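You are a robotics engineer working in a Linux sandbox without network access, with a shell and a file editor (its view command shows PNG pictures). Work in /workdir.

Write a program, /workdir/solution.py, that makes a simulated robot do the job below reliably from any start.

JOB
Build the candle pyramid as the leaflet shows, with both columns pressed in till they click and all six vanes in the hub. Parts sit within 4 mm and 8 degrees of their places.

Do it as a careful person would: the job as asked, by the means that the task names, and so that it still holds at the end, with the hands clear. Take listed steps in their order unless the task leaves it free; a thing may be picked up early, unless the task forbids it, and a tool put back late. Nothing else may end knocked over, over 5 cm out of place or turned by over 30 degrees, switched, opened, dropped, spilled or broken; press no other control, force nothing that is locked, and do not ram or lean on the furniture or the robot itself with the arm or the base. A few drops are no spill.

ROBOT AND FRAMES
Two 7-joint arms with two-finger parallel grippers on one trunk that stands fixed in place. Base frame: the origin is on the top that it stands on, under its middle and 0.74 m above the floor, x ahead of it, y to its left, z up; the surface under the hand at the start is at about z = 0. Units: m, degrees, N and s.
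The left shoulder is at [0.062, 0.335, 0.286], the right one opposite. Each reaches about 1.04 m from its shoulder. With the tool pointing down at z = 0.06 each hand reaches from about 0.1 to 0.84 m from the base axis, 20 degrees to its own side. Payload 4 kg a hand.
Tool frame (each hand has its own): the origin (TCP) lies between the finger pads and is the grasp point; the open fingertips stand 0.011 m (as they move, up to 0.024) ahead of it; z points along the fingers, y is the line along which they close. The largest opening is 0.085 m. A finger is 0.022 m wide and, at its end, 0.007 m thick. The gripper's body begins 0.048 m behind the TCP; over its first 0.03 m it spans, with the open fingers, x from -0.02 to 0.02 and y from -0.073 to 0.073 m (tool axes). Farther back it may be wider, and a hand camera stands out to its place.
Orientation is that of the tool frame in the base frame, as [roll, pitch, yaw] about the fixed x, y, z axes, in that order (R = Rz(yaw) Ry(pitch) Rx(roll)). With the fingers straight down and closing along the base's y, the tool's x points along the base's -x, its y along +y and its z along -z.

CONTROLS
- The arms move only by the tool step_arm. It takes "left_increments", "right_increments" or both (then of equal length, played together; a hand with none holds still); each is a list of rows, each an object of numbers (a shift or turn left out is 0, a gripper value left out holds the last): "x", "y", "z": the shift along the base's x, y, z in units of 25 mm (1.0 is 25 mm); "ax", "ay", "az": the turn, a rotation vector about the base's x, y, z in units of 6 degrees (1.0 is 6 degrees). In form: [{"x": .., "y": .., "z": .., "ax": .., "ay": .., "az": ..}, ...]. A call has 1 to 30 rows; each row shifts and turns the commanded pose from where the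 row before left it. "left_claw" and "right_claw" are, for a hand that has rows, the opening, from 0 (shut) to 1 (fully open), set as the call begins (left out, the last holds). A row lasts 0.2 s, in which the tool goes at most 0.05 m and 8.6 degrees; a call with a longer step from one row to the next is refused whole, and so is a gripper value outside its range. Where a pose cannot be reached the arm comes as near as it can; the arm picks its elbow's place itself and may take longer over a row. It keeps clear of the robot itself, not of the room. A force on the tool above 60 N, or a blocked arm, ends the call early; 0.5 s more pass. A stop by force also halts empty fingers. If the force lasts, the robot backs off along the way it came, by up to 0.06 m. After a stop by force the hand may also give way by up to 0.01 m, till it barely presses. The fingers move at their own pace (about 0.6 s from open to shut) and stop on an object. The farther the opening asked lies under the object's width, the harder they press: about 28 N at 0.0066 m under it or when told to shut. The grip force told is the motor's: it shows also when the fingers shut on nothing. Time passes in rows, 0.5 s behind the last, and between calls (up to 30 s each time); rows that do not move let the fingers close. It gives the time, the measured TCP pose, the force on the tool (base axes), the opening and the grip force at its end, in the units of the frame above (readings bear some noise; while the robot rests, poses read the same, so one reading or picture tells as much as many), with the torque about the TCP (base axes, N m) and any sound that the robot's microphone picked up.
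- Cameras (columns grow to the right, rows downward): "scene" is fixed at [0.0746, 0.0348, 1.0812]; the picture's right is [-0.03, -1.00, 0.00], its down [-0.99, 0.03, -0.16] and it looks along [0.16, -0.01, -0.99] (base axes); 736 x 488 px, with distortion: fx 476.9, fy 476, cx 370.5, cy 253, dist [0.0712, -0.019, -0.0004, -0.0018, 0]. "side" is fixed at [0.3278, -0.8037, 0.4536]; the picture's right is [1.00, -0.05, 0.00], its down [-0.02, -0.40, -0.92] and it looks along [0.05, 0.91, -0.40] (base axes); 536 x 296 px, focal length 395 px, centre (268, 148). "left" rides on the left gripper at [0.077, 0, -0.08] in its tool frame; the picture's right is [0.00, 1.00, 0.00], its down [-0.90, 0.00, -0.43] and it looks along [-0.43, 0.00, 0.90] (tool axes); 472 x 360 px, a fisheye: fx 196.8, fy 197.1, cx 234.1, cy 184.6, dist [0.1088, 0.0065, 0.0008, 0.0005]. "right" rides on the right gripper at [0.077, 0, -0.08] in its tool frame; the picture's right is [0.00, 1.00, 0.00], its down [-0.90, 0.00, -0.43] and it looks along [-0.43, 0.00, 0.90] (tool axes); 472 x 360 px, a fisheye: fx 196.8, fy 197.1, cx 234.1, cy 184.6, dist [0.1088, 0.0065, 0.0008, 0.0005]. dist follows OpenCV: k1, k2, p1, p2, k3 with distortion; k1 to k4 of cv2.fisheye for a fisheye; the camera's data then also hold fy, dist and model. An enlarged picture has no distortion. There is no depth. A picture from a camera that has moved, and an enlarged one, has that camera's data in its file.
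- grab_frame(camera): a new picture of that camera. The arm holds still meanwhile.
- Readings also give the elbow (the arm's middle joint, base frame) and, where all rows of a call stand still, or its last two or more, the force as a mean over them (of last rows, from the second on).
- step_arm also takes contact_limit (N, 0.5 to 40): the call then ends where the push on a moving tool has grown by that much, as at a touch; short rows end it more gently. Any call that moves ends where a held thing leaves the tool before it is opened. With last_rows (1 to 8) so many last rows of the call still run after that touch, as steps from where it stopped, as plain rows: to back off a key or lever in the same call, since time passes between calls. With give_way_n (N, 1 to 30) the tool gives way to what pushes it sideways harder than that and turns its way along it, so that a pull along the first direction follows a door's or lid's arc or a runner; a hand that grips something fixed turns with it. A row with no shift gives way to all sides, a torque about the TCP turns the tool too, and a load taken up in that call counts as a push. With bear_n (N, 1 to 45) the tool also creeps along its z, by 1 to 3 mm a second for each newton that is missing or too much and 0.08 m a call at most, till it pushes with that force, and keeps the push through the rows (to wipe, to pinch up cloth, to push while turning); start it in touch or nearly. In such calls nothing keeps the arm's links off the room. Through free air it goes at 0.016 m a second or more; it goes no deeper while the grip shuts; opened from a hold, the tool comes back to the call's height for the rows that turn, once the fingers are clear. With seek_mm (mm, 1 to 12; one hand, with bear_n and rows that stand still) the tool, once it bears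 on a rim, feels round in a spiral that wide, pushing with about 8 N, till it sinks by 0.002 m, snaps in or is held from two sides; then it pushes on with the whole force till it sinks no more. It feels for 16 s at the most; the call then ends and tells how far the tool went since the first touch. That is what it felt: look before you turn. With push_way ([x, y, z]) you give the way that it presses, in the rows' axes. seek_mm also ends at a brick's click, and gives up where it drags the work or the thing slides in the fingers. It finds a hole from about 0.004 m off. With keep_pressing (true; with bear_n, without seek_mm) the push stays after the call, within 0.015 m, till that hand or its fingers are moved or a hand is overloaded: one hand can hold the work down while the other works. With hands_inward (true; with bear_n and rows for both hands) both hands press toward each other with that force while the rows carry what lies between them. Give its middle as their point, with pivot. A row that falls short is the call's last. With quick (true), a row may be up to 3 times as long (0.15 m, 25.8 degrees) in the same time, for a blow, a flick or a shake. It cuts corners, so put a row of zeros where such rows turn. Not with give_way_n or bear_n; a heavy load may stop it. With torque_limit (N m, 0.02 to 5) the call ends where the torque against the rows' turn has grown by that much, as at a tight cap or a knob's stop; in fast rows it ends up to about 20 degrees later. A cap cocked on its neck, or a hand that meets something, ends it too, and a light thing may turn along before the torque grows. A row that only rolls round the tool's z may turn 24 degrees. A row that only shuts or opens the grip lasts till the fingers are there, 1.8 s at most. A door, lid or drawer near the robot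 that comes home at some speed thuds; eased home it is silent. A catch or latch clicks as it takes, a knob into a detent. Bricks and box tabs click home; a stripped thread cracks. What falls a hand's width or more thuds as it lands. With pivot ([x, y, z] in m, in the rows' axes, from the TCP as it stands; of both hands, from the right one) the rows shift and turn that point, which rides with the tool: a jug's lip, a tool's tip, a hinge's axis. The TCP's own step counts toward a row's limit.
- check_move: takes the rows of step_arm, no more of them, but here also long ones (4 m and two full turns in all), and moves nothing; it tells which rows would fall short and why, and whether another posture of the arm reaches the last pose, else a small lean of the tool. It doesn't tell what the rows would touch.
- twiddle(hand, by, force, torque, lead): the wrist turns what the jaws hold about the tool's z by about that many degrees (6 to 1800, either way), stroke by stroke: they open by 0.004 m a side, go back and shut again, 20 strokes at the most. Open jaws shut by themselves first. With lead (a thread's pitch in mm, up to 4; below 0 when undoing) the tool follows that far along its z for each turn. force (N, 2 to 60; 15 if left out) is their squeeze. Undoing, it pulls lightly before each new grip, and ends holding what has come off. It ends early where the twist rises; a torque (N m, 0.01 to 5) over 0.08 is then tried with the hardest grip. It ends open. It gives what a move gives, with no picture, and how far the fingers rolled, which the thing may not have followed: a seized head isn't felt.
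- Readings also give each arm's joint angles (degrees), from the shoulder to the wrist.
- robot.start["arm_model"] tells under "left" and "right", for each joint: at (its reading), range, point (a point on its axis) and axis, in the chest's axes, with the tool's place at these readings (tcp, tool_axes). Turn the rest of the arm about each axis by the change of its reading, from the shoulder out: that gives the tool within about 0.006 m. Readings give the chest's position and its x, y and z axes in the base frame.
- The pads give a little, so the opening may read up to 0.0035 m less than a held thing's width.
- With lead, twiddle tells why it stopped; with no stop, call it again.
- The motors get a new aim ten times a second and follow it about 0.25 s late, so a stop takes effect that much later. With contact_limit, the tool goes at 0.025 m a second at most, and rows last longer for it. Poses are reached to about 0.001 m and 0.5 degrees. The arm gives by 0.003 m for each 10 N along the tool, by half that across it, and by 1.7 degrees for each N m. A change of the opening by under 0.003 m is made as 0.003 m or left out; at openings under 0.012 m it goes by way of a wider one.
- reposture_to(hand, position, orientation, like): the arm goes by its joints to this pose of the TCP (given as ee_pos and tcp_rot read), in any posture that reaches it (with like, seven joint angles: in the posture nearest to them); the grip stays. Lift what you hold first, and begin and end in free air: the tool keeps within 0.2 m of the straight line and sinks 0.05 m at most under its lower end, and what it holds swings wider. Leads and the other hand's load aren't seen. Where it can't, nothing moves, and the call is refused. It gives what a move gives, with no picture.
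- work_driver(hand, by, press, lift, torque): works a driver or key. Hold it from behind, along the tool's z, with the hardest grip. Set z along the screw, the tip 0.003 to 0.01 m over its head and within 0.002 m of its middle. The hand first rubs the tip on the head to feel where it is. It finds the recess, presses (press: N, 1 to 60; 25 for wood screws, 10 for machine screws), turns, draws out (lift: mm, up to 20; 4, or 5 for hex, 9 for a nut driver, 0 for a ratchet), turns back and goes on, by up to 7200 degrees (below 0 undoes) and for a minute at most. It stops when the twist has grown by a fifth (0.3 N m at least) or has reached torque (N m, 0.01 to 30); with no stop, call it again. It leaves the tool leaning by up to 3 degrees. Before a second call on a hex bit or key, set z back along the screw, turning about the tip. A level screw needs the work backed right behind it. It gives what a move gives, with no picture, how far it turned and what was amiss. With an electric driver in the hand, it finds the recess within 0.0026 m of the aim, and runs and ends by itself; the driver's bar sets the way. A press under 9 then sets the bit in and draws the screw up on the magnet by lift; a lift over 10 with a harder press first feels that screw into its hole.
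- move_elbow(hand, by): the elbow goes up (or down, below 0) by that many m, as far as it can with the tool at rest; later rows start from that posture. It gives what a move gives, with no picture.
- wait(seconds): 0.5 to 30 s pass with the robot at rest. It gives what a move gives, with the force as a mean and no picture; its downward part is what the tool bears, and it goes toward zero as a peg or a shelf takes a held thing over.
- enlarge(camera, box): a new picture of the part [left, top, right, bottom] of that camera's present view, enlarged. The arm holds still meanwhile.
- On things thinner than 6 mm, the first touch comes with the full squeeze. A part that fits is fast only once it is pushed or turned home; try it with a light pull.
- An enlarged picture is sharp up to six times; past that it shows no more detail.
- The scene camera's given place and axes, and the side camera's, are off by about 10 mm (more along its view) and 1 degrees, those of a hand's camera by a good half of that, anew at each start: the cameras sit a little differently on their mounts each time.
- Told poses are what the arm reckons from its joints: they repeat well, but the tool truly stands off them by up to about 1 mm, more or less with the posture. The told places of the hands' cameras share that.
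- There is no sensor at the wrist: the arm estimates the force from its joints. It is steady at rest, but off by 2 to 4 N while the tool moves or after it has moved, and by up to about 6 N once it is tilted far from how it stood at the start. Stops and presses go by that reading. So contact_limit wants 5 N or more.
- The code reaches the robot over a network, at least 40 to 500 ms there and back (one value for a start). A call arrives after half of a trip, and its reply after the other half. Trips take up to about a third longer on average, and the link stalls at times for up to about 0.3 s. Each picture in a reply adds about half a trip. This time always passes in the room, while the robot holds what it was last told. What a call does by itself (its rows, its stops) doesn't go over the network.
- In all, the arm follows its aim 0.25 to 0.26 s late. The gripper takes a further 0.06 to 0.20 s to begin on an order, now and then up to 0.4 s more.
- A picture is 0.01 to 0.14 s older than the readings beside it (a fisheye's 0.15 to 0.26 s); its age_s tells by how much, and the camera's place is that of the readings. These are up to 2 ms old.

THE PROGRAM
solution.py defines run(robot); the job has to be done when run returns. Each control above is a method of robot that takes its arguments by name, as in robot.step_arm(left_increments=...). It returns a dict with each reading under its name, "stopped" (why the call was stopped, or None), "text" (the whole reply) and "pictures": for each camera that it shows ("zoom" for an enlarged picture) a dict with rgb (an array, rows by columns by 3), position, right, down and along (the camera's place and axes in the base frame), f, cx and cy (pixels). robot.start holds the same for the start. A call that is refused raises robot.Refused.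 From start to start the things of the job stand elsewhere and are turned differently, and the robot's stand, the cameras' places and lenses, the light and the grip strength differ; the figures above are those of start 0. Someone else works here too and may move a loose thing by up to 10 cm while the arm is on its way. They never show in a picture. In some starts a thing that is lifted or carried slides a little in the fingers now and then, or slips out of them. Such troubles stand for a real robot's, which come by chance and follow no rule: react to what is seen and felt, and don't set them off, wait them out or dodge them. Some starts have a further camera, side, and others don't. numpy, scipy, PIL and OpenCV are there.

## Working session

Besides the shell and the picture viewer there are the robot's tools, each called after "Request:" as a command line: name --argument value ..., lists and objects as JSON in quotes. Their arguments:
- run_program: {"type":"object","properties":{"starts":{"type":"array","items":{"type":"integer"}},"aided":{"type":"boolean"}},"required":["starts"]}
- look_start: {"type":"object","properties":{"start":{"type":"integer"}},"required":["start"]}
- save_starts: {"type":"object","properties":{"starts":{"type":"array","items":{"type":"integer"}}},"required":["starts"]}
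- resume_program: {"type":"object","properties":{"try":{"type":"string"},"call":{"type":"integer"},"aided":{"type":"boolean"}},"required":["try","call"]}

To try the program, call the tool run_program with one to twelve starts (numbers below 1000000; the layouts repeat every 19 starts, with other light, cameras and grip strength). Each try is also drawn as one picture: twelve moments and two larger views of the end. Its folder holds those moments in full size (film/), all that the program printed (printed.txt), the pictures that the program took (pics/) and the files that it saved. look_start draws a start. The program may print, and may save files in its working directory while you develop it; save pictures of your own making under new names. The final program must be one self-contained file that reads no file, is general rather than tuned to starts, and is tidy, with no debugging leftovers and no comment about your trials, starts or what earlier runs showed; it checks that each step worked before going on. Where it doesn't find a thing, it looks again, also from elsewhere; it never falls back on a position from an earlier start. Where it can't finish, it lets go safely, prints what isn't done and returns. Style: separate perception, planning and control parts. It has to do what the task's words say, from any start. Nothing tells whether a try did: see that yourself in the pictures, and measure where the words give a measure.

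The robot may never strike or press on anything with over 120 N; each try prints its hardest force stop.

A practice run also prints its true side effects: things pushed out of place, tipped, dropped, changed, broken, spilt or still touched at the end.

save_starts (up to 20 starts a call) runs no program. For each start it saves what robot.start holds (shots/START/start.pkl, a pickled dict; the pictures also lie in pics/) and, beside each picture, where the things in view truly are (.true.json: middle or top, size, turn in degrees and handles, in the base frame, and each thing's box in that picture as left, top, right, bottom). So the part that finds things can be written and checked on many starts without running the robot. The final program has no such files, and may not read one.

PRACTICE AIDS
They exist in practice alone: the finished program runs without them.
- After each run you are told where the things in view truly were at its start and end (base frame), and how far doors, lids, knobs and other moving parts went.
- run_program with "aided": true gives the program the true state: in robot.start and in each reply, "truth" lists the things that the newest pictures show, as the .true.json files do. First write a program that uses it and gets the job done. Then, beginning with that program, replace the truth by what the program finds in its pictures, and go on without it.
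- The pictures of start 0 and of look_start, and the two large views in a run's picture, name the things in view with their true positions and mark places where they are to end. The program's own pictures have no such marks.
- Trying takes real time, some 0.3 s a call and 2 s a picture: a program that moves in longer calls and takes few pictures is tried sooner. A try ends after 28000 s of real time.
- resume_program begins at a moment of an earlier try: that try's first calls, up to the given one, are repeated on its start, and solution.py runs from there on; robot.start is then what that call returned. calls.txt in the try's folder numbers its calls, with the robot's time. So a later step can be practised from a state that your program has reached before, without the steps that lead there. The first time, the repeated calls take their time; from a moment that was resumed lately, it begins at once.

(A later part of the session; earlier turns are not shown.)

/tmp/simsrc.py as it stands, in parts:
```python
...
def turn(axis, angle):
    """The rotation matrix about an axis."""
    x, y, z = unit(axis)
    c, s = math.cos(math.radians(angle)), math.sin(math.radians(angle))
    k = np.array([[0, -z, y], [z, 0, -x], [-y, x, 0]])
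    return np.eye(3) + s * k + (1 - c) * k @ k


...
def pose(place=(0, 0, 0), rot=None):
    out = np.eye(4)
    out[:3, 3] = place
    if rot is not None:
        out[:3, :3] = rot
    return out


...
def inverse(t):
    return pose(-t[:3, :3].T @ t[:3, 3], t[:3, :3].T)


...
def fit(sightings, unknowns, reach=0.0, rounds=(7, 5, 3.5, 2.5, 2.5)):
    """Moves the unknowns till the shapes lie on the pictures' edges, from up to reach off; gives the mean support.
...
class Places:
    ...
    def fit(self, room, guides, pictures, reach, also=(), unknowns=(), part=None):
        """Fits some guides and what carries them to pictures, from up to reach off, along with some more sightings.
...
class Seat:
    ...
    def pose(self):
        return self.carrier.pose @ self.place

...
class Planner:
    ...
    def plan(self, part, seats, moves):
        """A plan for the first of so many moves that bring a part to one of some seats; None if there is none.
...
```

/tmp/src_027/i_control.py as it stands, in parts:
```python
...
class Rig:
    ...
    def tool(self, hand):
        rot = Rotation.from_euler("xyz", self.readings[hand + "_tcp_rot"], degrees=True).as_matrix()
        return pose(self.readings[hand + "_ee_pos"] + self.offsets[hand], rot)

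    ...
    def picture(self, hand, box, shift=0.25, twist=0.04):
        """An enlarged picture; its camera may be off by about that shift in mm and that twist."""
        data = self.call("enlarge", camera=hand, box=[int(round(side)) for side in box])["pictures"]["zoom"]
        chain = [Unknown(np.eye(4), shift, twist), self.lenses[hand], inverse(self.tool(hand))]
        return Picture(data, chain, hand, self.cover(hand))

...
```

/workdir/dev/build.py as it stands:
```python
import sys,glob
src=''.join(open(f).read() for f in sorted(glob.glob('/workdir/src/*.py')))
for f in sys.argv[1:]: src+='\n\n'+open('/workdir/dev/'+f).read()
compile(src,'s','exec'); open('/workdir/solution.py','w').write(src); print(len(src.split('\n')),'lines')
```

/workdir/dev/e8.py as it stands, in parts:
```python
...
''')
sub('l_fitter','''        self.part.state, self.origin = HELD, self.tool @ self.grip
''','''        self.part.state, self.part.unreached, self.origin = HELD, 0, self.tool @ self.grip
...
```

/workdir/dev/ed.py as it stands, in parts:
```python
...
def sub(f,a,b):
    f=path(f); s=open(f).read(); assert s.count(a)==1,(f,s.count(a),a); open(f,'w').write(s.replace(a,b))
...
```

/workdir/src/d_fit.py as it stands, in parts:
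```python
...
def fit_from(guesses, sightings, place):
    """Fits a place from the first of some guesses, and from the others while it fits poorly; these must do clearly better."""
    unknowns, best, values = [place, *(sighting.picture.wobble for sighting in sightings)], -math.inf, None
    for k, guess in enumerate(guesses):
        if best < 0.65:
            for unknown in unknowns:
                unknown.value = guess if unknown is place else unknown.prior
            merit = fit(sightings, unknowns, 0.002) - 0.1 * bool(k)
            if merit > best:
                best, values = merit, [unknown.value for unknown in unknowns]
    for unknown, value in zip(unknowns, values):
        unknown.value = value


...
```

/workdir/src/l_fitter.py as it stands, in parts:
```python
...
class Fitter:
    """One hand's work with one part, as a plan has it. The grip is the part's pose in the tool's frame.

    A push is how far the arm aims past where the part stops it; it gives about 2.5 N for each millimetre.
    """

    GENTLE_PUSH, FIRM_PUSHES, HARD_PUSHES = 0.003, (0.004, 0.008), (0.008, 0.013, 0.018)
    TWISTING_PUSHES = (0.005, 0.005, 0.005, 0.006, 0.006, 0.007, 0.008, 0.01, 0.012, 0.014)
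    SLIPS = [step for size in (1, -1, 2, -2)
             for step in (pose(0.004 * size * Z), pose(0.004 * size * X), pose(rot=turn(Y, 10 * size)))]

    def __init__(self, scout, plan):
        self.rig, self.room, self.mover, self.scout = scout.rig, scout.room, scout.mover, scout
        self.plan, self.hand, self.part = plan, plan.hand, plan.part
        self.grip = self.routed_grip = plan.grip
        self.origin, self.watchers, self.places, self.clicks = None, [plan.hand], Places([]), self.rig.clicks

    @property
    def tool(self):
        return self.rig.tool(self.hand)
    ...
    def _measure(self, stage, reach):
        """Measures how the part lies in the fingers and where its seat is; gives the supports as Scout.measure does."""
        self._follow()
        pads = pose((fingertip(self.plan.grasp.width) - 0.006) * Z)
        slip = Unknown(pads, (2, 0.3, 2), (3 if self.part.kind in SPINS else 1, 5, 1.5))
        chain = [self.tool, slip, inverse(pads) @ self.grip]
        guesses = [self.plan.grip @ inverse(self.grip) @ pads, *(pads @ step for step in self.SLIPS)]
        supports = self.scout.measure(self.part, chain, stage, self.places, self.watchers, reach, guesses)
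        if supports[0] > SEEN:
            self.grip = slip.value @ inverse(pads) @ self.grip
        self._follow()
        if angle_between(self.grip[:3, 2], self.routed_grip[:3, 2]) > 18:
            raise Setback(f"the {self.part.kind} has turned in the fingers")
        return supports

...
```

```bash
cd /workdir/dev; cp -r ../src /tmp/src_028; cat > /tmp/e.py <<'EOF'
from ed import *
sub('d_fit','''    unknowns, best, values = [place, *(sighting.picture.wobble for sighting in sightings)], -math.inf, None
    for k, guess in enumerate(guesses):
        if best < 0.65:
            for unknown in unknowns:
                unknown.value = guess if unknown is place else unknown.prior
            merit = fit(sightings, unknowns, 0.002) - 0.1 * bool(k)
            if merit > best:
                best, values = merit, [unknown.value for unknown in unknowns]
    for unknown, value in zip(unknowns, values):
''','''    unknowns, best, outcome = [place, *(sighting.picture.wobble for sighting in sightings)], -math.inf, None
    for k, guess in enumerate(guesses):
        if best < 0.65:
            place.prior = guess
            for unknown in unknowns:
                unknown.value = unknown.prior
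            merit = fit(sightings, unknowns, 0.003 if k else 0.002) - 0.1 * bool(k)
            if merit > best:
                best, outcome = merit, (guess, [unknown.value for unknown in unknowns])
    place.prior, values = outcome
    for unknown, value in zip(unknowns, values):
''')
sub('l_fitter','''             for step in (pose(0.004 * size * Z), pose(0.004 * size * X), pose(rot=turn(Y, 10 * size)))]
''','''             for step in (pose(0.004 * size * Z), pose(0.004 * size * X), pose(rot=turn(Y, 10 * size)))]
    SAGS = (0.012, 0.016, 0.02, 0.024)
''')
sub('l_fitter','''        guesses = [self.plan.grip @ inverse(self.grip) @ pads, *(pads @ step for step in self.SLIPS)]
''','''        slips = [*self.SLIPS, *(pose(-sag * self.tool[2, :3]) for sag in self.SAGS)]
        guesses = [self.plan.grip @ inverse(self.grip) @ pads, *(pads @ step for step in slips)]
''')
EOF
cat ed.py; PYTHONPATH=.:$PYTHONPATH python3 /tmp/e.py; cd ..; diff -r src /tmp/src_028; cat src/i_control.py
```

```text
def path(f): return '/workdir/'+(f if '/' in f else f'src/{f}.py')
def sub(f,a,b):
    f=path(f); s=open(f).read(); assert s.count(a)==1,(f,s.count(a),a); open(f,'w').write(s.replace(a,b))
def cut(f,a,b,new):
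    """replace from the start of a up to (not including) b"""
    f=path(f); s=open(f).read(); i=s.index(a); j=s.index(b,i) if b else len(s); open(f,'w').write(s[:i]+new+s[j:])
diff -r src/d_fit.py /tmp/src_028/d_fit.py
237c237
<     unknowns, best, outcome = [place, *(sighting.picture.wobble for sighting in sightings)], -math.inf, None
---
>     unknowns, best, values = [place, *(sighting.picture.wobble for sighting in sightings)], -math.inf, None
240d239
<             place.prior = guess
242,243c241,242
<                 unknown.value = unknown.prior
<             merit = fit(sightings, unknowns, 0.003 if k else 0.002) - 0.1 * bool(k)
---
>                 unknown.value = guess if unknown is place else unknown.prior
>             merit = fit(sightings, unknowns, 0.002) - 0.1 * bool(k)
245,246c244
<                 best, outcome = merit, (guess, [unknown.value for unknown in unknowns])
<     place.prior, values = outcome
---
>                 best, values = merit, [unknown.value for unknown in unknowns]
diff -r src/l_fitter.py /tmp/src_028/l_fitter.py
17d16
<     SAGS = (0.012, 0.016, 0.02, 0.024)
110,111c109
<         slips = [*self.SLIPS, *(pose(-sag * self.tool[2, :3]) for sag in self.SAGS)]
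<         guesses = [self.plan.grip @ inverse(self.grip) @ pads, *(pads @ step for step in slips)]
---
>         guesses = [self.plan.grip @ inverse(self.grip) @ pads, *(pads @ step for step in self.SLIPS)]


# ======================================================================================================================
# Control 1: the robot's calls
# ======================================================================================================================

class Setback(Exception):
    """A step didn't work out; it may be tried anew."""


class Refusal(Setback):
    """The robot wouldn't carry out a call."""


class Rig:
    """The two arms and their cameras. An aim is the pose that an arm was last told to keep."""

    def __init__(self, robot):
        start = robot.start
        self.robot, self.readings = robot, dict(start)
        self.arms = {hand: Arm(start["arm_model"][hand], np.array(start["chest position"])) for hand in HANDS}
        self.lenses = {hand: inverse(MOUNT) for hand in HANDS}
        self.offsets = {hand: np.zeros(3) for hand in HANDS}
        self.aims = {hand: self.tool(hand) for hand in HANDS}
        self.clicks = 0

    def call(self, name, **arguments):
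        try:
            reply = getattr(self.robot, name)(**arguments)
        except self.robot.Refused as refusal:
            raise Refusal(f"{name} was refused: {refusal}") from refusal
        self.readings.update(reply)
        self.clicks += bool(re.search("heard:.*(snap|click)", reply["text"]))
        return reply

    def tool(self, hand):
        rot = Rotation.from_euler("xyz", self.readings[hand + "_tcp_rot"], degrees=True).as_matrix()
        return pose(self.readings[hand + "_ee_pos"] + self.offsets[hand], rot)

    def joints(self, hand):
        return np.array(self.readings[hand + "_joint angles"], float)

    def opening(self, hand):
        return float(np.clip(self.readings[hand + "_opening"], 0, WIDEST))

    def force(self, hand):
        return np.array(self.readings[hand + "_wrist_force"])

    def camera(self, hand, tool=None):
        return (self.tool(hand) if tool is None else tool) @ inverse(self.lenses[hand])

    @staticmethod
    def _rows(start, end, step):
        """Rows for a straight move that begins and ends gently; step is the longest shift of a row."""
        shift, twist = end[:3, 3] - start[:3, 3], rotation_vector(end[:3, :3] @ start[:3, :3].T)
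        length = max(norm(shift) / step, norm(twist) / min(8.0, 2 + 180 * step))
        if length < 1e-3:
            return []
        for count in itertools.count(1):
            shares = np.minimum(np.minimum(np.arange(count) + 1, count - np.arange(count)) / 2.5, 1)
            if shares.sum() >= length:
                whole = np.concatenate([shift / 0.025, twist / 6])
                return [dict(zip(("x", "y", "z", "ax", "ay", "az"), (share * whole).tolist()))
                        for share in shares / shares.sum()]

    def _play(self, hand, stops, step, **options):
        poses = [self.aims[hand], *stops]
        rows = [row for a, b in zip(poses, poses[1:]) for row in self._rows(a, b, step)] + [{}]
        for first in range(0, len(rows), 30):
            stopped = self.call("step_arm", **{hand + "_increments": rows[first:first + 30]}, **options)["stopped"]
            if stopped:
                self.aims[hand] = self.tool(hand)
                return stopped
        self.aims[hand] = poses[-1]
        return None

    def _off(self, hand, goal, distance, angle):
        miss = difference(goal, self.tool(hand))
        return norm(miss[:3]) > distance or math.degrees(norm(miss[3:])) > angle

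    def glide(self, hand, stops, step=0.04, opening=None, **options):
        """Moves in straight lines through some tool poses; gives the reason if the move was stopped.

        The arm scatters round its aim, so a single reading mends the aim only in part.
        """
        if opening is not None:
            options[hand + "_claw"] = float(np.clip(opening / WIDEST, 0, 1))
        stopped = self._play(hand, stops, step, **options)
        if stops:
            share = 1.0 if self._off(hand, self.aims[hand], 1.5 * MM, 1.0) else 0.35
            self.aims[hand] = between(self.aims[hand], self.tool(hand), share)
        return stopped

    def settle(self, hand, goal, step=0.012, within=MM):
        """Goes to a pose nearby, again and again till it is hit well enough."""
        for _ in range(3):
            stopped = self.glide(hand, [goal], step)
            if stopped:
                raise Setback(f"the {hand} hand was stopped: {stopped}")
            if not self._off(hand, goal, within, 1.0):
                return
        if self._off(hand, goal, within + 0.002, 3.0):
            raise Setback(f"the {hand} hand fell short")

    def press(self, hand, *goals):
        """Aims at poses that the tool may not reach, which makes the arm push, and lets off where the tool got to."""
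        self._play(hand, goals, 0.0012)
        lag = (self.tool(hand)[2, 3] - self.aims[hand][2, 3]) * Z
        if lag[2] > 0.6 * MM:
            self._play(hand, [shifted(self.aims[hand], lag)], 0.003)

    def set_fingers(self, hand, opening):
        self.glide(hand, [], opening=opening)
        return self.opening(hand)

    def take_route(self, hand, steps, step=0.04):
        """Follows the steps of a route and checks that the tool got there; where it is stopped, it goes back a little."""
        for straight, group in itertools.groupby(steps, lambda s: s.ndim == 2):
            for stops in [list(group)] if straight else group:
                if straight:
                    trail = [self.tool(hand), *line(self.tool(hand), *stops)]
                    stopped = self.glide(hand, stops, step)
                else:
                    trail = [self.arms[hand].tool(joints) for joints in np.linspace(self.joints(hand), stops, 40)]
                    stopped = self._reposture(hand, trail[-1], stops)
                if stopped:
                    reached = np.argmin([norm(difference(tool, self.tool(hand)) * np.repeat([1, 0.2], 3)) for tool in trail])
                    self.glide(hand, [trail[max(0, reached - 6)]], 0.02)
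                if stopped or self._off(hand, trail[-1], 0.006, 3.0):
                    raise Setback(f"the {hand} hand didn't arrive: {stopped or 'it fell short'}")

    def _reposture(self, hand, goal, joints):
        angles = Rotation.from_matrix(goal[:3, :3]).as_euler("xyz", degrees=True)
        reply = self.call("reposture_to", hand=hand, position=goal[:3, 3].tolist(), orientation=angles.tolist(),
                          like=joints.tolist())
        self.aims[hand] = self.tool(hand)
        return reply["stopped"]

    def picture(self, hand, box, shift=0.25, twist=0.04):
        """An enlarged picture; its camera may be off by about that shift in mm and that twist."""
        data = self.call("enlarge", camera=hand, box=[int(round(side)) for side in box])["pictures"]["zoom"]
        chain = [Unknown(np.eye(4), shift, twist), self.lenses[hand], inverse(self.tool(hand))]
        return Picture(data, chain, hand, self.cover(hand))

    def wide_pictures(self):
        """The data of new pictures from the scene camera and from both hands as they stand."""
        return [self.call("grab_frame", camera="scene")["pictures"]["scene"],
                *(self.call("enlarge", camera=hand, box=[70, 0, 400, 250])["pictures"]["zoom"] for hand in HANDS)]

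    def cover(self, hand):
        """The parts of the robot that may stand in the view of a hand's camera, as (shape, pose)."""
        other = other_hand(hand)
        return [(gripper_shape(self.opening(hand), False), self.tool(hand)), (MAST, np.eye(4)),
                (gripper_shape(self.opening(other)), self.tool(other)),
                *((BALL, pose(at)) for at in self.arms[other].balls(self.joints(other))),
                *((PILLAR, pose(arm.shoulder * [1, 1, 0])) for arm in self.arms.values())]

    def picture_of(self, hand, points, margin, **doubt):
        """An enlarged picture that shows some points with a margin round them."""
        seen = carry(inverse(self.camera(hand)), points)
        pixels = fisheye_pixels(seen)
        pad = margin * FISHEYE["focal"][0] / norm(seen).min()
        middle = np.clip((pixels.min(0) + pixels.max(0)) / 2, 60, FISHEYE["size"] - 50)
        half = np.clip((pixels.max(0) - pixels.min(0)) / 2 + pad, 36, 125)
        half = np.maximum(half, 0.75 * half.max())
        low, high = np.maximum(middle - half, [30, 0]), np.minimum(middle + half, FISHEYE["size"] - [30, 0])
        return self.picture(hand, [*low, *high], **doubt)
```

```bash
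cd /workdir; cat src/h_grasp.py
```

```text
# ======================================================================================================================
# Planning 2: seats, grasps and views
# ======================================================================================================================

SPINS = {"vane": (0,), "bar": (0, 180)}
ANY_SPIN = range(0, 360, 15)
# Resting poses as (roll, pitch), in ranks: a part is fitted from the first rank, and turned over to it from the next.
RANKED_RESTS = {"column": [[(0, 90)]], "turntable": [[(0, 0), (0, 103)]], "tree": [[(0, 99)]],
                "toadstool": [[(0, 81)], [(0, 180)]], "candle": [[(0, 0), (0, 90)]], "bar": [[(0, 0)], [(90, 0)]],
                "knob": [[(0, 0)], [(0, 92)], [(0, 140)]], "hub": [[(0, 0), (0, 90)], [(0, 180)]],
                "vane": [[(-34, 9)], [(-86, -9)], [(164, 0)], [(134, 0)]]}
# Further poses, as (roll, pitch, height), from which a part settles into a resting pose when it is let go.
SETTLING = {("tree", (0, 99)): [(0, 70)], ("toadstool", (0, 81)): [(0, 105)], ("bar", (0, 0)): [(48, 0), (-48, 0)],
            ("knob", (0, 0)): [(0, 14), (0, 26)], ("hub", (0, 0)): [(0, 20), (0, 40)],
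            ("vane", (-34, 9)): [(-50, 3), (0, 9), (15, 0, 0.008)], ("vane", (-86, -9)): [(-103, -9), (-118, -9)],
            ("vane", (164, 0)): [(180, 0)], ("vane", (134, 0)): [(110, 0)]}


@dataclass(eq=False)
class Seat:
    """Where a part of one of some kinds belongs on its carrier, and how deep it goes in, in metres."""

    kinds: tuple
    carrier: Thing
    place: np.ndarray
    depth: float
    spins: tuple = ANY_SPIN
    part: Thing = None
    firm, pushes_due = True, 0

    @property
    def pose(self):
        return self.carrier.pose @ self.place

    @property
    def leeway(self):
        """How high a part may stand over the seat before it is pressed again."""
        return 0.003 if "knob" in self.kinds else 1.3 * MM

    @property
    def guides(self):
        """The things that tell where the seat is."""
        return [self.carrier]

    @property
    def stages(self):
        """The seats that a part passes on its way in, this one last."""
        return [self]

    def mouths(self):
        """The points where the part and the carrier first meet."""
        return carry(self.pose, MOUTHS[self.kinds[0]] * MM)

    def goals(self):
        return [self.pose @ spin(angle) for angle in self.spins]

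    def nearest(self, where):
        """The seated pose that a part comes to from some pose with the least turning."""
        if self.kinds[0] in SPINS:
            return max(self.goals(), key=lambda goal: goal[:3, 0] @ where[:3, 0])
        return pose(self.pose[:3, 3], turn_onto(where[:3, 2], self.pose[:3, 2]) @ where[:3, :3])

    def height_of(self, where, lenience=1.0):
        """How high a part stands over its seated pose; None if it isn't in the seat at all."""
        off = difference(self.nearest(where), where)
        in_line = norm(off[:2]) < lenience * 3 * MM and math.degrees(norm(off[3:])) < lenience * 7
        return off[2] if in_line and -3 * MM < off[2] < self.depth - 1.5 * MM else None

    def book(self, part):
        part.state, part.seat, self.part = FITTED, self, part


@dataclass(eq=False)
class BarSeat(Seat):
    """The cross bar goes over the shaft first, and then over the pins of both columns."""

    columns: list = None
    turntable: Thing = None
    on_shaft: bool = False

    @property
    def pose(self):
        a, b = (carry(column.pose, COLUMN_HEAD * MM * Z) for column in self.columns)
        middle = carry(self.turntable.pose, SHAFT_TOP * MM * Z) - self.depth * Z if self.on_shaft else (a + b) / 2
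        return pose(middle, turn(Z, heading(a - b)))

    @property
    def firm(self):
        return not self.on_shaft

    @property
    def guides(self):
        return [*self.columns, self.turntable][:2 + self.on_shaft]

    @property
    def stages(self):
        return [replace(self, depth=0.012, on_shaft=True), self]

    def mouths(self):
        return carry(self.pose, self.depth * Z + np.outer([0] if self.on_shaft else [-1, 1], COLUMN_REACH * MM * X))


class Spot(Seat):
    """A place on the mat where a part can be put down in one of its resting poses."""

    def __init__(self, kind, place):
        super().__init__((kind,), None, place, 0.0, SPINS.get(kind, ANY_SPIN))

    @property
    def pose(self):
        return self.place

    @property
    def guides(self):
        return []

    def mouths(self):
        return carry(self.pose, SHAPES[self.kinds[0]].middle[None])


MOUTHS = {kind: np.array([[0, 0, height]]) for kind, height in (
    ("column", 0), ("turntable", BEARING_DEPTH), ("tree", FIGURE_PEG), ("candle", CUP_DEPTH), ("knob", KNOB_DEPTH),
    ("hub", HUB_DEPTH), ("vane", 0))}


def leaflet_steps(room):
    """The seats of the pyramid, step by step as the leaflet numbers them."""
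    (base,), (turntable,), (hub,), columns = (room.all(kind) for kind in ("base", "turntable", "hub", "column"))

    def seats(kinds, carriers, places, depth, **more):
        return [Seat(kinds, carrier, pose(np.array(place[:3]) * MM, turn(Z, sum(place[3:]))), depth * MM, **more)
                for carrier in carriers for place in places]

    return [seats(("column",), [base], [(side * COLUMN_REACH, 0, BASE_TOP) for side in (1, -1)], COLUMN_PEG),
            seats(("turntable",), [base], [(0, 0, BEARING_TOP - BEARING_DEPTH)], BEARING_DEPTH, spins=range(30, 360, 60)),
            seats(("tree", "toadstool"), [turntable], ring(DISC_REACH, 3, z=DISC_TOP - FIGURE_PEG), FIGURE_PEG),
            seats(("candle",), [base], [(*at, CUP_TOP - CUP_DEPTH) for at in CUPS], CUP_DEPTH),
            [BarSeat(("bar",), base, None, (COLUMN_TOP - COLUMN_HEAD) * MM, SPINS["bar"], None, columns, turntable)],
            seats(("knob",), columns, [(0, 0, COLUMN_TOP - KNOB_DEPTH)], KNOB_DEPTH),
            seats(("hub",), [turntable], [(0, 0, SHAFT_TOP - HUB_DEPTH)], HUB_DEPTH),
            seats(("vane",), [hub], [(*at, 60 * k) for k, at in enumerate(ring(HUB_REACH, 6, z=HUB_TOP))], VANE_PEG,
                  spins=SPINS["vane"])]


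@dataclass(eq=False)
class Grasp:
    """The tool's pose in a part's frame, with the part's width there."""

    tool: np.ndarray
    width: float
    cost: float

    @property
    def release(self):
        return max(self.width + 0.007, 0.015)


def grasps(point, width, bites, tilts, side=0.0, roll=0.0, corner=0.0, cost=0.0):
    """Grasps whose fingertips pass a point by some bites, at some tilts; the first of each is liked best.

    Lengths are in mm. Well tilted fingers take the point that far toward their lower corner.
    """
    return [Grasp(pose(np.array(point) * MM, turn(X, roll) @ hand_turn(side, tilt))
                  @ pose([-corner * MM * np.sign(tilt) * (abs(tilt) > 20), 0, bite * MM - fingertip(width * MM)]),
                  width * MM, cost + 0.8 * abs(tilt - tilts[0]) + 6 * (bites[0] - bite) ** 0.7)
            for bite in bites for tilt in tilts]


def vane_grasps(bites, tilts, roll=0.0):
    """Grasps on a vane's stem, with the camera on the peg's side or, less liked, on the blade's.

    Fingers that lean over the blade shy away toward the peg, so that they don't close on the blade.
    """
    along, width, shy = (19, 9.4, 0) if roll % 180 else (11.5, 7.9, 16)
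    return [replace(grasp, tool=shifted(grasp.tool, shy * MM * min(0.0, grasp.tool[0, 2] + 0.17) * X))
            for side, cost in ((180, 0), (0, 30))
            for grasp in grasps((along, 0, 4.7), width, bites, tilts, side, roll, cost=cost)]


def askew(choice, shifts=(0.005, -0.005)):
    """Some grasps and, less liked, the same with the hand turned a little about its fingers or shifted across them."""
    changes = [(np.eye(4), 0), (spin(25), 50), (spin(-25), 50), *((pose(shift * X), 45) for shift in shifts)]
    return [replace(grasp, tool=grasp.tool @ change, cost=grasp.cost + cost) for grasp in choice for change, cost in changes]


def grasps_along(stations, bites, tilts):
    """Grasps on the axis of a round part at some (height, width, cost)."""
    return [grasp for height, width, cost in stations for grasp in grasps((0, 0, height), width, bites, tilts, cost=cost)]


def grasps_by_ends(length, bites):
    return [grasp for roll in (90, -90) for grasp in grasps((0, 0, length / 2), length, bites, (0,), roll=roll, cost=60)]


PIN_GRASP, = grasps((0, 0, COLUMN_HEAD), 6, (-1.5,), (0,))
SHAFT_GRASP, = grasps((0, 0, 165), 6, (5,), (0,))
GRASPS = {
    "column": [PIN_GRASP] + grasps((0, 0, 113), 18, (3, 0), (45, 20, -20, 0), cost=150),
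    "turntable": [SHAFT_GRASP] + grasps((0, 0, 165), 6, (5,), (20, -20), cost=16)
    + grasps((0, 0, 96), 14, (4, 0), (45, 60), cost=60),
    "tree": grasps((0, 0, 17), 21.2, (5, 3), (25, 35, 45), corner=3)
    + grasps((0, 0, 17), 21.2, (3, 1.5), (45, 55, 65), cost=25),
    "toadstool": grasps((0, 0, 27.5), 21.2, (7, 3, 1.5), (25, 35, 45, 55, 65)),
    "candle": grasps((0, 0, 40), 14, (6, 0), (0, 15, -15, 30, 45)),
    "bar": grasps((0, 0, 5), 24, (3.2,), (0,)) + grasps((0, 0, 5), 24, (1.5,), (12, -12), cost=30),
    "knob": grasps((0, 0, 7.6), 18.8, (5, 3.5), (0, 12, -12, 30, -30, 45, -45), corner=4.5),
    "hub": grasps((0, 0, 11), 55.6, (6, 2), (0, 15, -15, 30, -30, 45)),
    "vane": vane_grasps((3, 2, 1), (0, 10, -10))}
THUMBS = {kind: grasps((0, 0, height), 0, (0,), (0,))[0] for kind, height in (
    ("column", COLUMN_TOP), ("turntable", SHAFT_TOP), ("candle", 60.3), ("knob", 17), ("hub", HUB_TOP), ("vane", 9.4))}
LOOKOUTS = {"bar": (0, 35, 0), "hub": (-30, 0, 0)}
SHOVES = np.arange(0.01, 0.046, 0.005)
ACROSS = (90, 70, 110, 50, 130)
SHIFTING_GRASPS = {
    "column": askew(grasps_along(((64, 12.8, 0), (96, 18, 10), (31, 18, 10), (119, 18, 30), (8, 18, 30), (139, 6, 80)), (4,), ACROSS)),
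    "turntable": askew(grasps_along(((100, 14, 20), (62, 6, 20), (140, 6, 60)), (4,), (*ACROSS, 30))),
    "tree": askew(grasps_along([(17, 21.2, 0)], (5, 2), (*ACROSS, 0, 15, 150)))
    + askew(grasps_along(((34, 17, 30), (4, 14.8, 40), (44, 12.8, 50), (-5, 6, 80)), (4, 2.5), (100, 80, 120)), ()),
    "toadstool": askew(grasps_along([(27.5, 21.2, 0)], (5, 2), (*ACROSS, 0, 15, 150, 180)) + grasps_by_ends(35, (3,)))
    + askew(grasps_along(((12, 14.8, 30), (2, 14.8, 40)), (4, 2.5), (80, 100, 60)), ()),
    "candle": askew(grasps_along(((30, 14, 0), (48, 14, 0), (12, 14, 0)), (3,), ACROSS) + grasps_by_ends(60.3, (4,))),
    "bar": [grasp for roll, width in ((0, 24), (90, 10), (-90, 10)) for x in (0, -35, 35, -62, 62)
            for grasp in grasps((x, 0, 5), width, (3.2, 0), (0, 20, -20), roll=roll, cost=abs(x))],
    "knob": askew(grasps((0, 0, 7.6), 18.8, (3.5, 2), (90, 65, 110, 130, 155, 180, 0, 30), corner=3)),
    "hub": askew(grasps((0, 0, 11), 55.6, (6, 0), (90, 65, 112, 135, 155, 180)) + grasps_by_ends(HUB_TOP, (-12,))),
    "vane": [grasp for roll in (0, 90, -90, 180) for grasp in vane_grasps((3.5, 1.5), (0, 25, -25, 45, -45), roll)]
    + [grasp for side in (90, -90) for tilt in range(-90, 91, 15)
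       for grasp in grasps((0, 0, -4 - 0.1 * abs(tilt)), 7.8, (3,), (tilt,), side, 180, cost=20)]}


@dataclass(eq=False)
class Plan:
    """How a part is taken: by which hand, with which tool pose in the part's frame, and with which opening."""

    part: Thing
    hand: str
    grasp: Grasp
    tool: np.ndarray
    grip: np.ndarray
    opening: float
    cost: float
    seat: Seat = None


def backed(tool, distance):
    return tool @ pose(-distance * Z)


def pick_path(part, tool):
    """Tool poses from where the fingers are clear of a part to where they grasp it."""
    clear = 0.05 - carry(inverse(tool), part.corners)[:, 2].min()
    return [backed(tool, distance) for distance in (max(clear, 0.045), 0.02, 0.007, 0)]


def span(part, tool, width):
    """How wide apart the fingers have to pass a part to reach a tool pose in its frame."""
    seen = carry(inverse(tool), part.shape.skin)
    passed = seen[(np.abs(seen[:, :2]) < [0.011, width / 2 + 0.012]).all(1) & (seen[:, 2] < fingertip(width))]
    return 2 * np.abs(passed[:, 1]).max(initial=width / 2)


def twist_path(part, tool, angle):
    """The poses of a tool, given in a part's frame, that turns the part about its axis by an angle."""
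    return [part.pose @ spin(a) @ tool for a in np.linspace(0, angle, 1 + math.ceil(abs(angle) / 30))]


def shoving_poses(skin, way):
    """The poses of a shut hand just behind a part's skin, from which it can push it one way, and their costs."""
    axes, shut = np.array([way, np.cross(Z, way), Z]), gripper_shape(0.0).skin
    part = skin @ axes.T
    leanings = [(0, 0), *itertools.product(range(0, 360, 90), (20, 35))]
    for side, (toward, tilt) in itertools.product(range(0, 360, 45), leanings):
        rot = hand_turn(heading(way) + toward, tilt) @ turn(Z, side)
        hand = shut @ (axes @ rot).T
        tip = hand[hand[:, 2].argmin()] * Z + fingertip(0.0) * (axes @ rot[:, 2]) * [1, 1, 0]
        for share, cost in ((0.5, 0), (0.25, 60), (0.75, 60)):
            place = np.array([0, part[:, 1].min() + share * np.ptp(part[:, 1]), max(0.0, part[:, 2].min()) + 2.5 * MM]) - tip
            low = (hand + place)[hand[:, 2] + place[2] < part[:, 2].max() + 3 * MM]
            ahead = part[np.abs(part[:, 1] - low[:, 1].mean()) < np.ptp(low[:, 1]) / 2 + 3 * MM]
            place[0] += ahead[:, 0].min() - low[:, 0].max() - 3 * MM
            yield pose(place @ axes, rot), cost + tilt + 15 * bool(side % 90)


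def seat_path(seat, goal, grip):
    """Tool poses from well above a seat to where the held part sits in it."""
    entry = seat.stages[0].pose[2, 3] + seat.stages[0].depth - seat.pose[2, 3]
    return [shifted(goal @ inverse(grip), height * Z) for height in (entry + 0.07, entry + 0.03, entry, 0.007, 0)]


def lookout(kind, tool):
    """A tool pose shifted so that the held part doesn't hide what is under it from its own hand's camera."""
    return shifted(tool, tool[:3, :3] @ LOOKOUTS.get(kind, (0, 0, 0)) * [MM, MM, 0])


class Planner:
    """Chooses how to take parts and how to turn them at their seats.

    Spaces are given for each hand. Failures count the vain tries for each part, (part, hand) and (part, hand, grasp).
    OPENINGS are (how much wider than a part the fingers come, how far off its middle, cost).
    """

    OPENINGS = ((0.014, 0, 0), (0.008, 0, 12), (0.008, 0.0025, 40), (0.008, -0.0025, 40))

    def __init__(self, spaces, failures):
        self.spaces, self.failures, self.known = spaces, failures, {}

    def _distrust(self, part, hand, grasp):
        return 25 * self.failures[part, hand] + 30 * self.failures[part, hand, grasp]

    def closeness(self, path, opening):
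        """A cost that grows as the hand comes near things on a path, without end where it would touch."""
        cost = 0.0
        for tool, worth in zip(path[::-1], (0.5, 1, 1, 1, 1)):
            gap = self.spaces["left"].hand_gap(tool, opening)
            if gap < 0.9 * MM:
                return math.inf
            cost += worth * (0.06 / gap + 800 * max(0.0, 0.012 - gap))
        return cost

    def ranked(self, hand, options):
        """Yields some (cost, stops, result) as (cost, result), by rising cost when the arm's posture is counted too."""
        ways = cheapest_first(((cost, rest) for cost, *rest in options), lambda way: self.spaces[hand].posture(way[0])[1])
        return ((cost, result) for cost, (_, result) in ways)

    def cheapest(self, hand, options):
        return next(self.ranked(hand, options), (math.inf, None))

    def picks(self, part, grasp, twist=0.0):
        """The ways to make a grasp, as (cost, stops, (tool, grip, opening)). A lying vane rights itself in the fingers."""
        level = heading(part.pose[2, :3]) if lean(part.pose) > 20 else 0.0
        roll = wrap(math.degrees(math.atan2(*part.pose[2, 1:3]) - math.atan2(*-grasp.tool[1:3, 2])))
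        by_stem = part.kind == "vane" and abs(grasp.tool[0, 1]) < 0.5
        slants = {-np.clip(roll, -most, most) for most in (0, 7, 14, 22, 32)} if by_stem else (0,)
        options = []
        for angle, slant in itertools.product(SPINS.get(part.kind, np.array(ANY_SPIN) + level), slants):
            pads = pose(carry(grasp.tool, (fingertip(grasp.width) - 0.003) * Z))
            tool = spin(angle) @ pads @ pose(rot=turn(X, slant)) @ inverse(pads) @ grasp.tool
            world = part.pose @ tool
            tilt, slope = 180 - lean(world), math.degrees(math.asin(abs(world[2, 1])))
            if tilt < 72 and (slope < 16 or part.kind in SPINS or lean(part.pose) < 45):
                width, count = span(part, tool, grasp.width), len(options)
                for room, aside, cost in self.OPENINGS:
                    if not aside or len(options) == count:
                        moved = tool @ pose(aside * Y)
                        path = pick_path(part, part.pose @ moved)
                        cost += self.closeness(path, width + room) + 0.3 * slope + max(0, tilt - 45)
                        cost += 1.5 * abs(slant) + 4 * max(0, abs(slant) - 22)
                        if cost < math.inf:
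                            result = moved, inverse(spin(angle) @ grasp.tool), width + room
                            options.append((cost, [path[0], *twist_path(part, moved, twist)], result))
        return options

    def landings(self, seats, grip, opening):
        """The ways to bring a held part to some seats, as (cost, stops, (seat, goal))."""
        paths = [(seat_path(seat, goal, grip), (seat, goal)) for seat in seats for goal in seat.goals()
                 for _, slope, down in [goal[2, :3] @ grip[:3, :3].T] if down < -0.3 and abs(slope) < 0.72]
        options = [(self.closeness(path, opening) + abs(path[0][2, 1]) * 40, [path[0], path[-1]], result)
                   for path, result in paths]
        return [option for option in options if option[0] < math.inf]

    def _landing(self, seats, grasp, hand):
        """The cheapest landing for a grasp, as (cost, (seat, goal))."""
        key = tuple(seats), grasp
            options = self.landings(seats, inverse(grasp.tool), grasp.release)
            self.known[key] = {each: self.cheapest(each, options) for each in HANDS}
        return self.known[key][hand]

    def transfer(self, part, seats, choice=None):
        """The best plan to take a part straight to one of some seats, with some choice of grasps; None if there is none."""
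        best = None
        for grasp in sorted(choice or GRASPS[part.kind], key=lambda g: g.cost):
            settled = best and not self.failures[part, best.hand]
            if settled and grasp.cost > best.grasp.cost + min(40.0, best.cost - 80):
                break
            picks = self.picks(part, grasp)
            for hand in HANDS if picks else ():
                taking, pick = self.cheapest(hand, picks)
                landing, place = self._landing(seats, grasp, hand) if pick else (math.inf, None)
                cost = grasp.cost + taking + landing + self._distrust(part, hand, grasp)
                if cost < (best.cost if best else math.inf):
                    best = Plan(part, hand, grasp, *pick, cost, place[0])
        return best

    def touch(self, part, grasp, twist=0.0):
        """The best plan to make a grasp on a part that stays where it is, and to twist it; None if there is none."""
        picks = self.picks(part, grasp, twist)
        plans = [Plan(part, hand, grasp, *pick, cost + self._distrust(part, hand, grasp))
                 for hand in HANDS for cost, pick in [self.cheapest(hand, picks)] if pick]
        return min(plans, key=lambda plan: plan.cost, default=None)

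    def room_at(self, places):
        """How far some places on the mat are from everything; walls count as nearer than they are."""
        space = self.spaces["left"]
        return np.minimum(cKDTree(space.points[space.points[:, 2] < 0.25, :2]).query(places[:, :2])[0],
                          np.min([offset - places @ normal - 0.06 for normal, offset in space.walls], 0))

    def _tightness(self, part):
        """A cost for how hard it is to get the fingers round a part where it lies."""
        choice = sorted(GRASPS[part.kind] + SHIFTING_GRASPS[part.kind], key=lambda grasp: grasp.cost)
        costs = (grasp.cost + min(cost for cost, *_ in picks) for grasp in choice if (picks := self.picks(part, grasp)))
        return min(itertools.islice(costs, 4), default=500.0) - 1500 * min(0.1, self.room_at(part.middle[None])[0])

    def shove(self, part):
        """The best plan to push a part with shut fingers to a spot where it can be taken better; None if there is none.

        The part may graze things on its way.
        """
        space, skin, options = self.spaces["left"], carry(part.pose, part.shape.skin), []
        body = thinned(skin[skin[:, 2] > skin[:, 2].min() + 3 * MM], 0.003)
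        for way in ring(1, 24):
            across = body @ np.cross(Z, way)
            core = body[np.minimum(across - across.min(), across.max() - across) > min(5 * MM, np.ptp(across) / 4)]
            steps = list(itertools.takewhile(lambda length: space.ball_gap(core + length * way, 0.0) > 1.5 * MM, SHOVES))
            if len(steps) > 3:
                spot = shifted(part.pose, steps[-1] * way)
                tightness = self._tightness(Thing(part.kind, spot))
                for tool, awkwardness in shoving_poses(skin, way):
                    path, end = pick_path(part, tool), shifted(tool, steps[-1] * way)
                    if space.free([tool, *line(tool, end)], 0.0, None, MM):
                        options.append((tightness + awkwardness + self.closeness(path, 0.0), [path[0], tool, end],
                                        (inverse(part.pose) @ tool, spot)))
        plans = [Plan(part, hand, Grasp(best[0], 0.0, 0.0), best[0], inverse(best[0]), 0.0,
                      cost + 25 * self.failures[part, hand], Spot(part.kind, best[1]))
                 for hand in HANDS for cost, best in [self.cheapest(hand, options)] if best]
        return min(plans, key=lambda plan: plan.cost, default=None)

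    def sites(self):
        """Poses on the mat, turned every way, at the places in easy reach that are farthest from everything."""
        places = np.array(list(itertools.product(np.arange(0.16, 0.55, 0.02), np.arange(-0.5, 0.51, 0.02), [MM])))
        ease = np.minimum(self.room_at(places), 0.11) - 0.03 * np.abs(places[:, 1]) - 0.08 * np.abs(places[:, 0] - 0.36)
        chosen = []
        for place in places[np.argsort(-ease)]:
            if len(chosen) < 4 and all(norm(place - other) > 0.13 for other in chosen):
                chosen.append(place)
        return [pose(place, turn(Z, yaw)) for place in chosen for yaw in range(0, 360, 45)]

    def spots(self, kind, rest, sites):
        """The spots from which a part comes to some rest at some sites."""
        return [Spot(kind, site @ resting(kind, *way)) for site in sites for way in [rest, *SETTLING.get((kind, rest), ())]]

    def plan(self, part, seats, moves):
        """A plan for the first of so many moves that bring a part to one of some seats; None if there is none.

        The moves before the last put it down at a clear site, each time in a rest of a better rank.
        """
        kind = part.kind
        if moves == 1:
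            return self.transfer(part, seats)
        for rest in sum(RANKED_RESTS[kind][moves - 2:moves - 1], []):
            if (kind, rest) not in self.known:
                sites = self.sites[::1 if kind in SPINS or rest[1] % 180 else 8]
                plans = ((self.plan(Thing(kind, site @ resting(kind, *rest)), seats, moves - 1), site) for site in sites)
                best = sorted(((plan.cost, site) for plan, site in plans if plan), key=lambda entry: entry[0])[:12]
                self.known[kind, rest] = self.spots(kind, rest, [site for _, site in best])
            if plan := self.transfer(part, self.known[kind, rest], GRASPS[kind] + SHIFTING_GRASPS[kind]):
                return plan
        return None


def view_pose(target, side, elevation, distance):
    """The tool pose whose camera looks at a target from a heading and an elevation, past the fingers."""
    rot = hand_turn(side, 64.5 + 16 - elevation)
    return pose(eye_at(target, side, elevation, distance) - rot @ MOUNT[:3, 3], rot)


def eye_at(target, side, elevation, distance):
    return target + turn(Z, side) @ turn(Y, -elevation) @ X * distance


def views_about(side, elevation, distance, sides=(0, 20, -20, 45, -45, 75, -75)):
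    """A view and those near it, as (heading, elevation, distance, cost)."""
    return [(side + a, elevation + b, distance + c, 0.7 * abs(a) + 1.5 * abs(b) + 300 * abs(c))
            for a in sides for b in (0, -12, 12) for c in (0, -0.05, 0.05)]


def watch_cost(eye, mouths, first_eye, used, shown, blockers):
    """How poorly an eye adds to a first one and some used ones in seeing where some (shape, pose) meet at the mouths."""
    cost = 0.0
    for mouth in mouths:
        near = [entry for entry in shown if norm(carry(entry[1], entry[0].skin[::4]) - mouth).min() < 0.02]
        for shape, where in near:
            others = [*blockers, *(entry for entry in shown if entry[1] is not where)]
            cost += 240 * (1 - shape.visible(where, eye, others, mouth, 0.024)) ** 2 / len(near)
        across = abs(math.sin(math.radians(heading(eye - mouth) - heading(first_eye - mouth))))
        cost += 30 * (1 - across) + 3 * max(0.0, 50 - angle_between(eye - mouth, first_eye - mouth))
        cost += sum(2.5 * max(0.0, 35 - angle_between(eye - mouth, other - mouth)) for other in used)
    return cost / len(mouths)


def watch_views(within_reach, mouths, *scene):
    """Views of a joint for the free hand, as (heading, elevation, distance, cost); the scene is as for watch_cost."""
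    target, views = mouths.mean(0), []
    for side, elevation in itertools.product(range(0, 360, 20), (15, 27, 40, 55)):
        distances = [d for d in (0.23, 0.28, 0.34) if within_reach(view_pose(target, side, elevation, d))]
        if distances:
            cost = watch_cost(eye_at(target, side, elevation, distances[0]), mouths, *scene)
            views += [(side, elevation, d, cost + 0.5 * abs(elevation - 27) + 250 * (d - 0.23)) for d in distances]
    return views
```

```bash
cd /workdir; ls dev/resume.txt 2>/dev/null; python3 dev/build.py devbase.py trace.py; df -h /workdir | tail -1
```

```text
3209 lines
/dev/vda        252G  9.2G   72G  12% /
```

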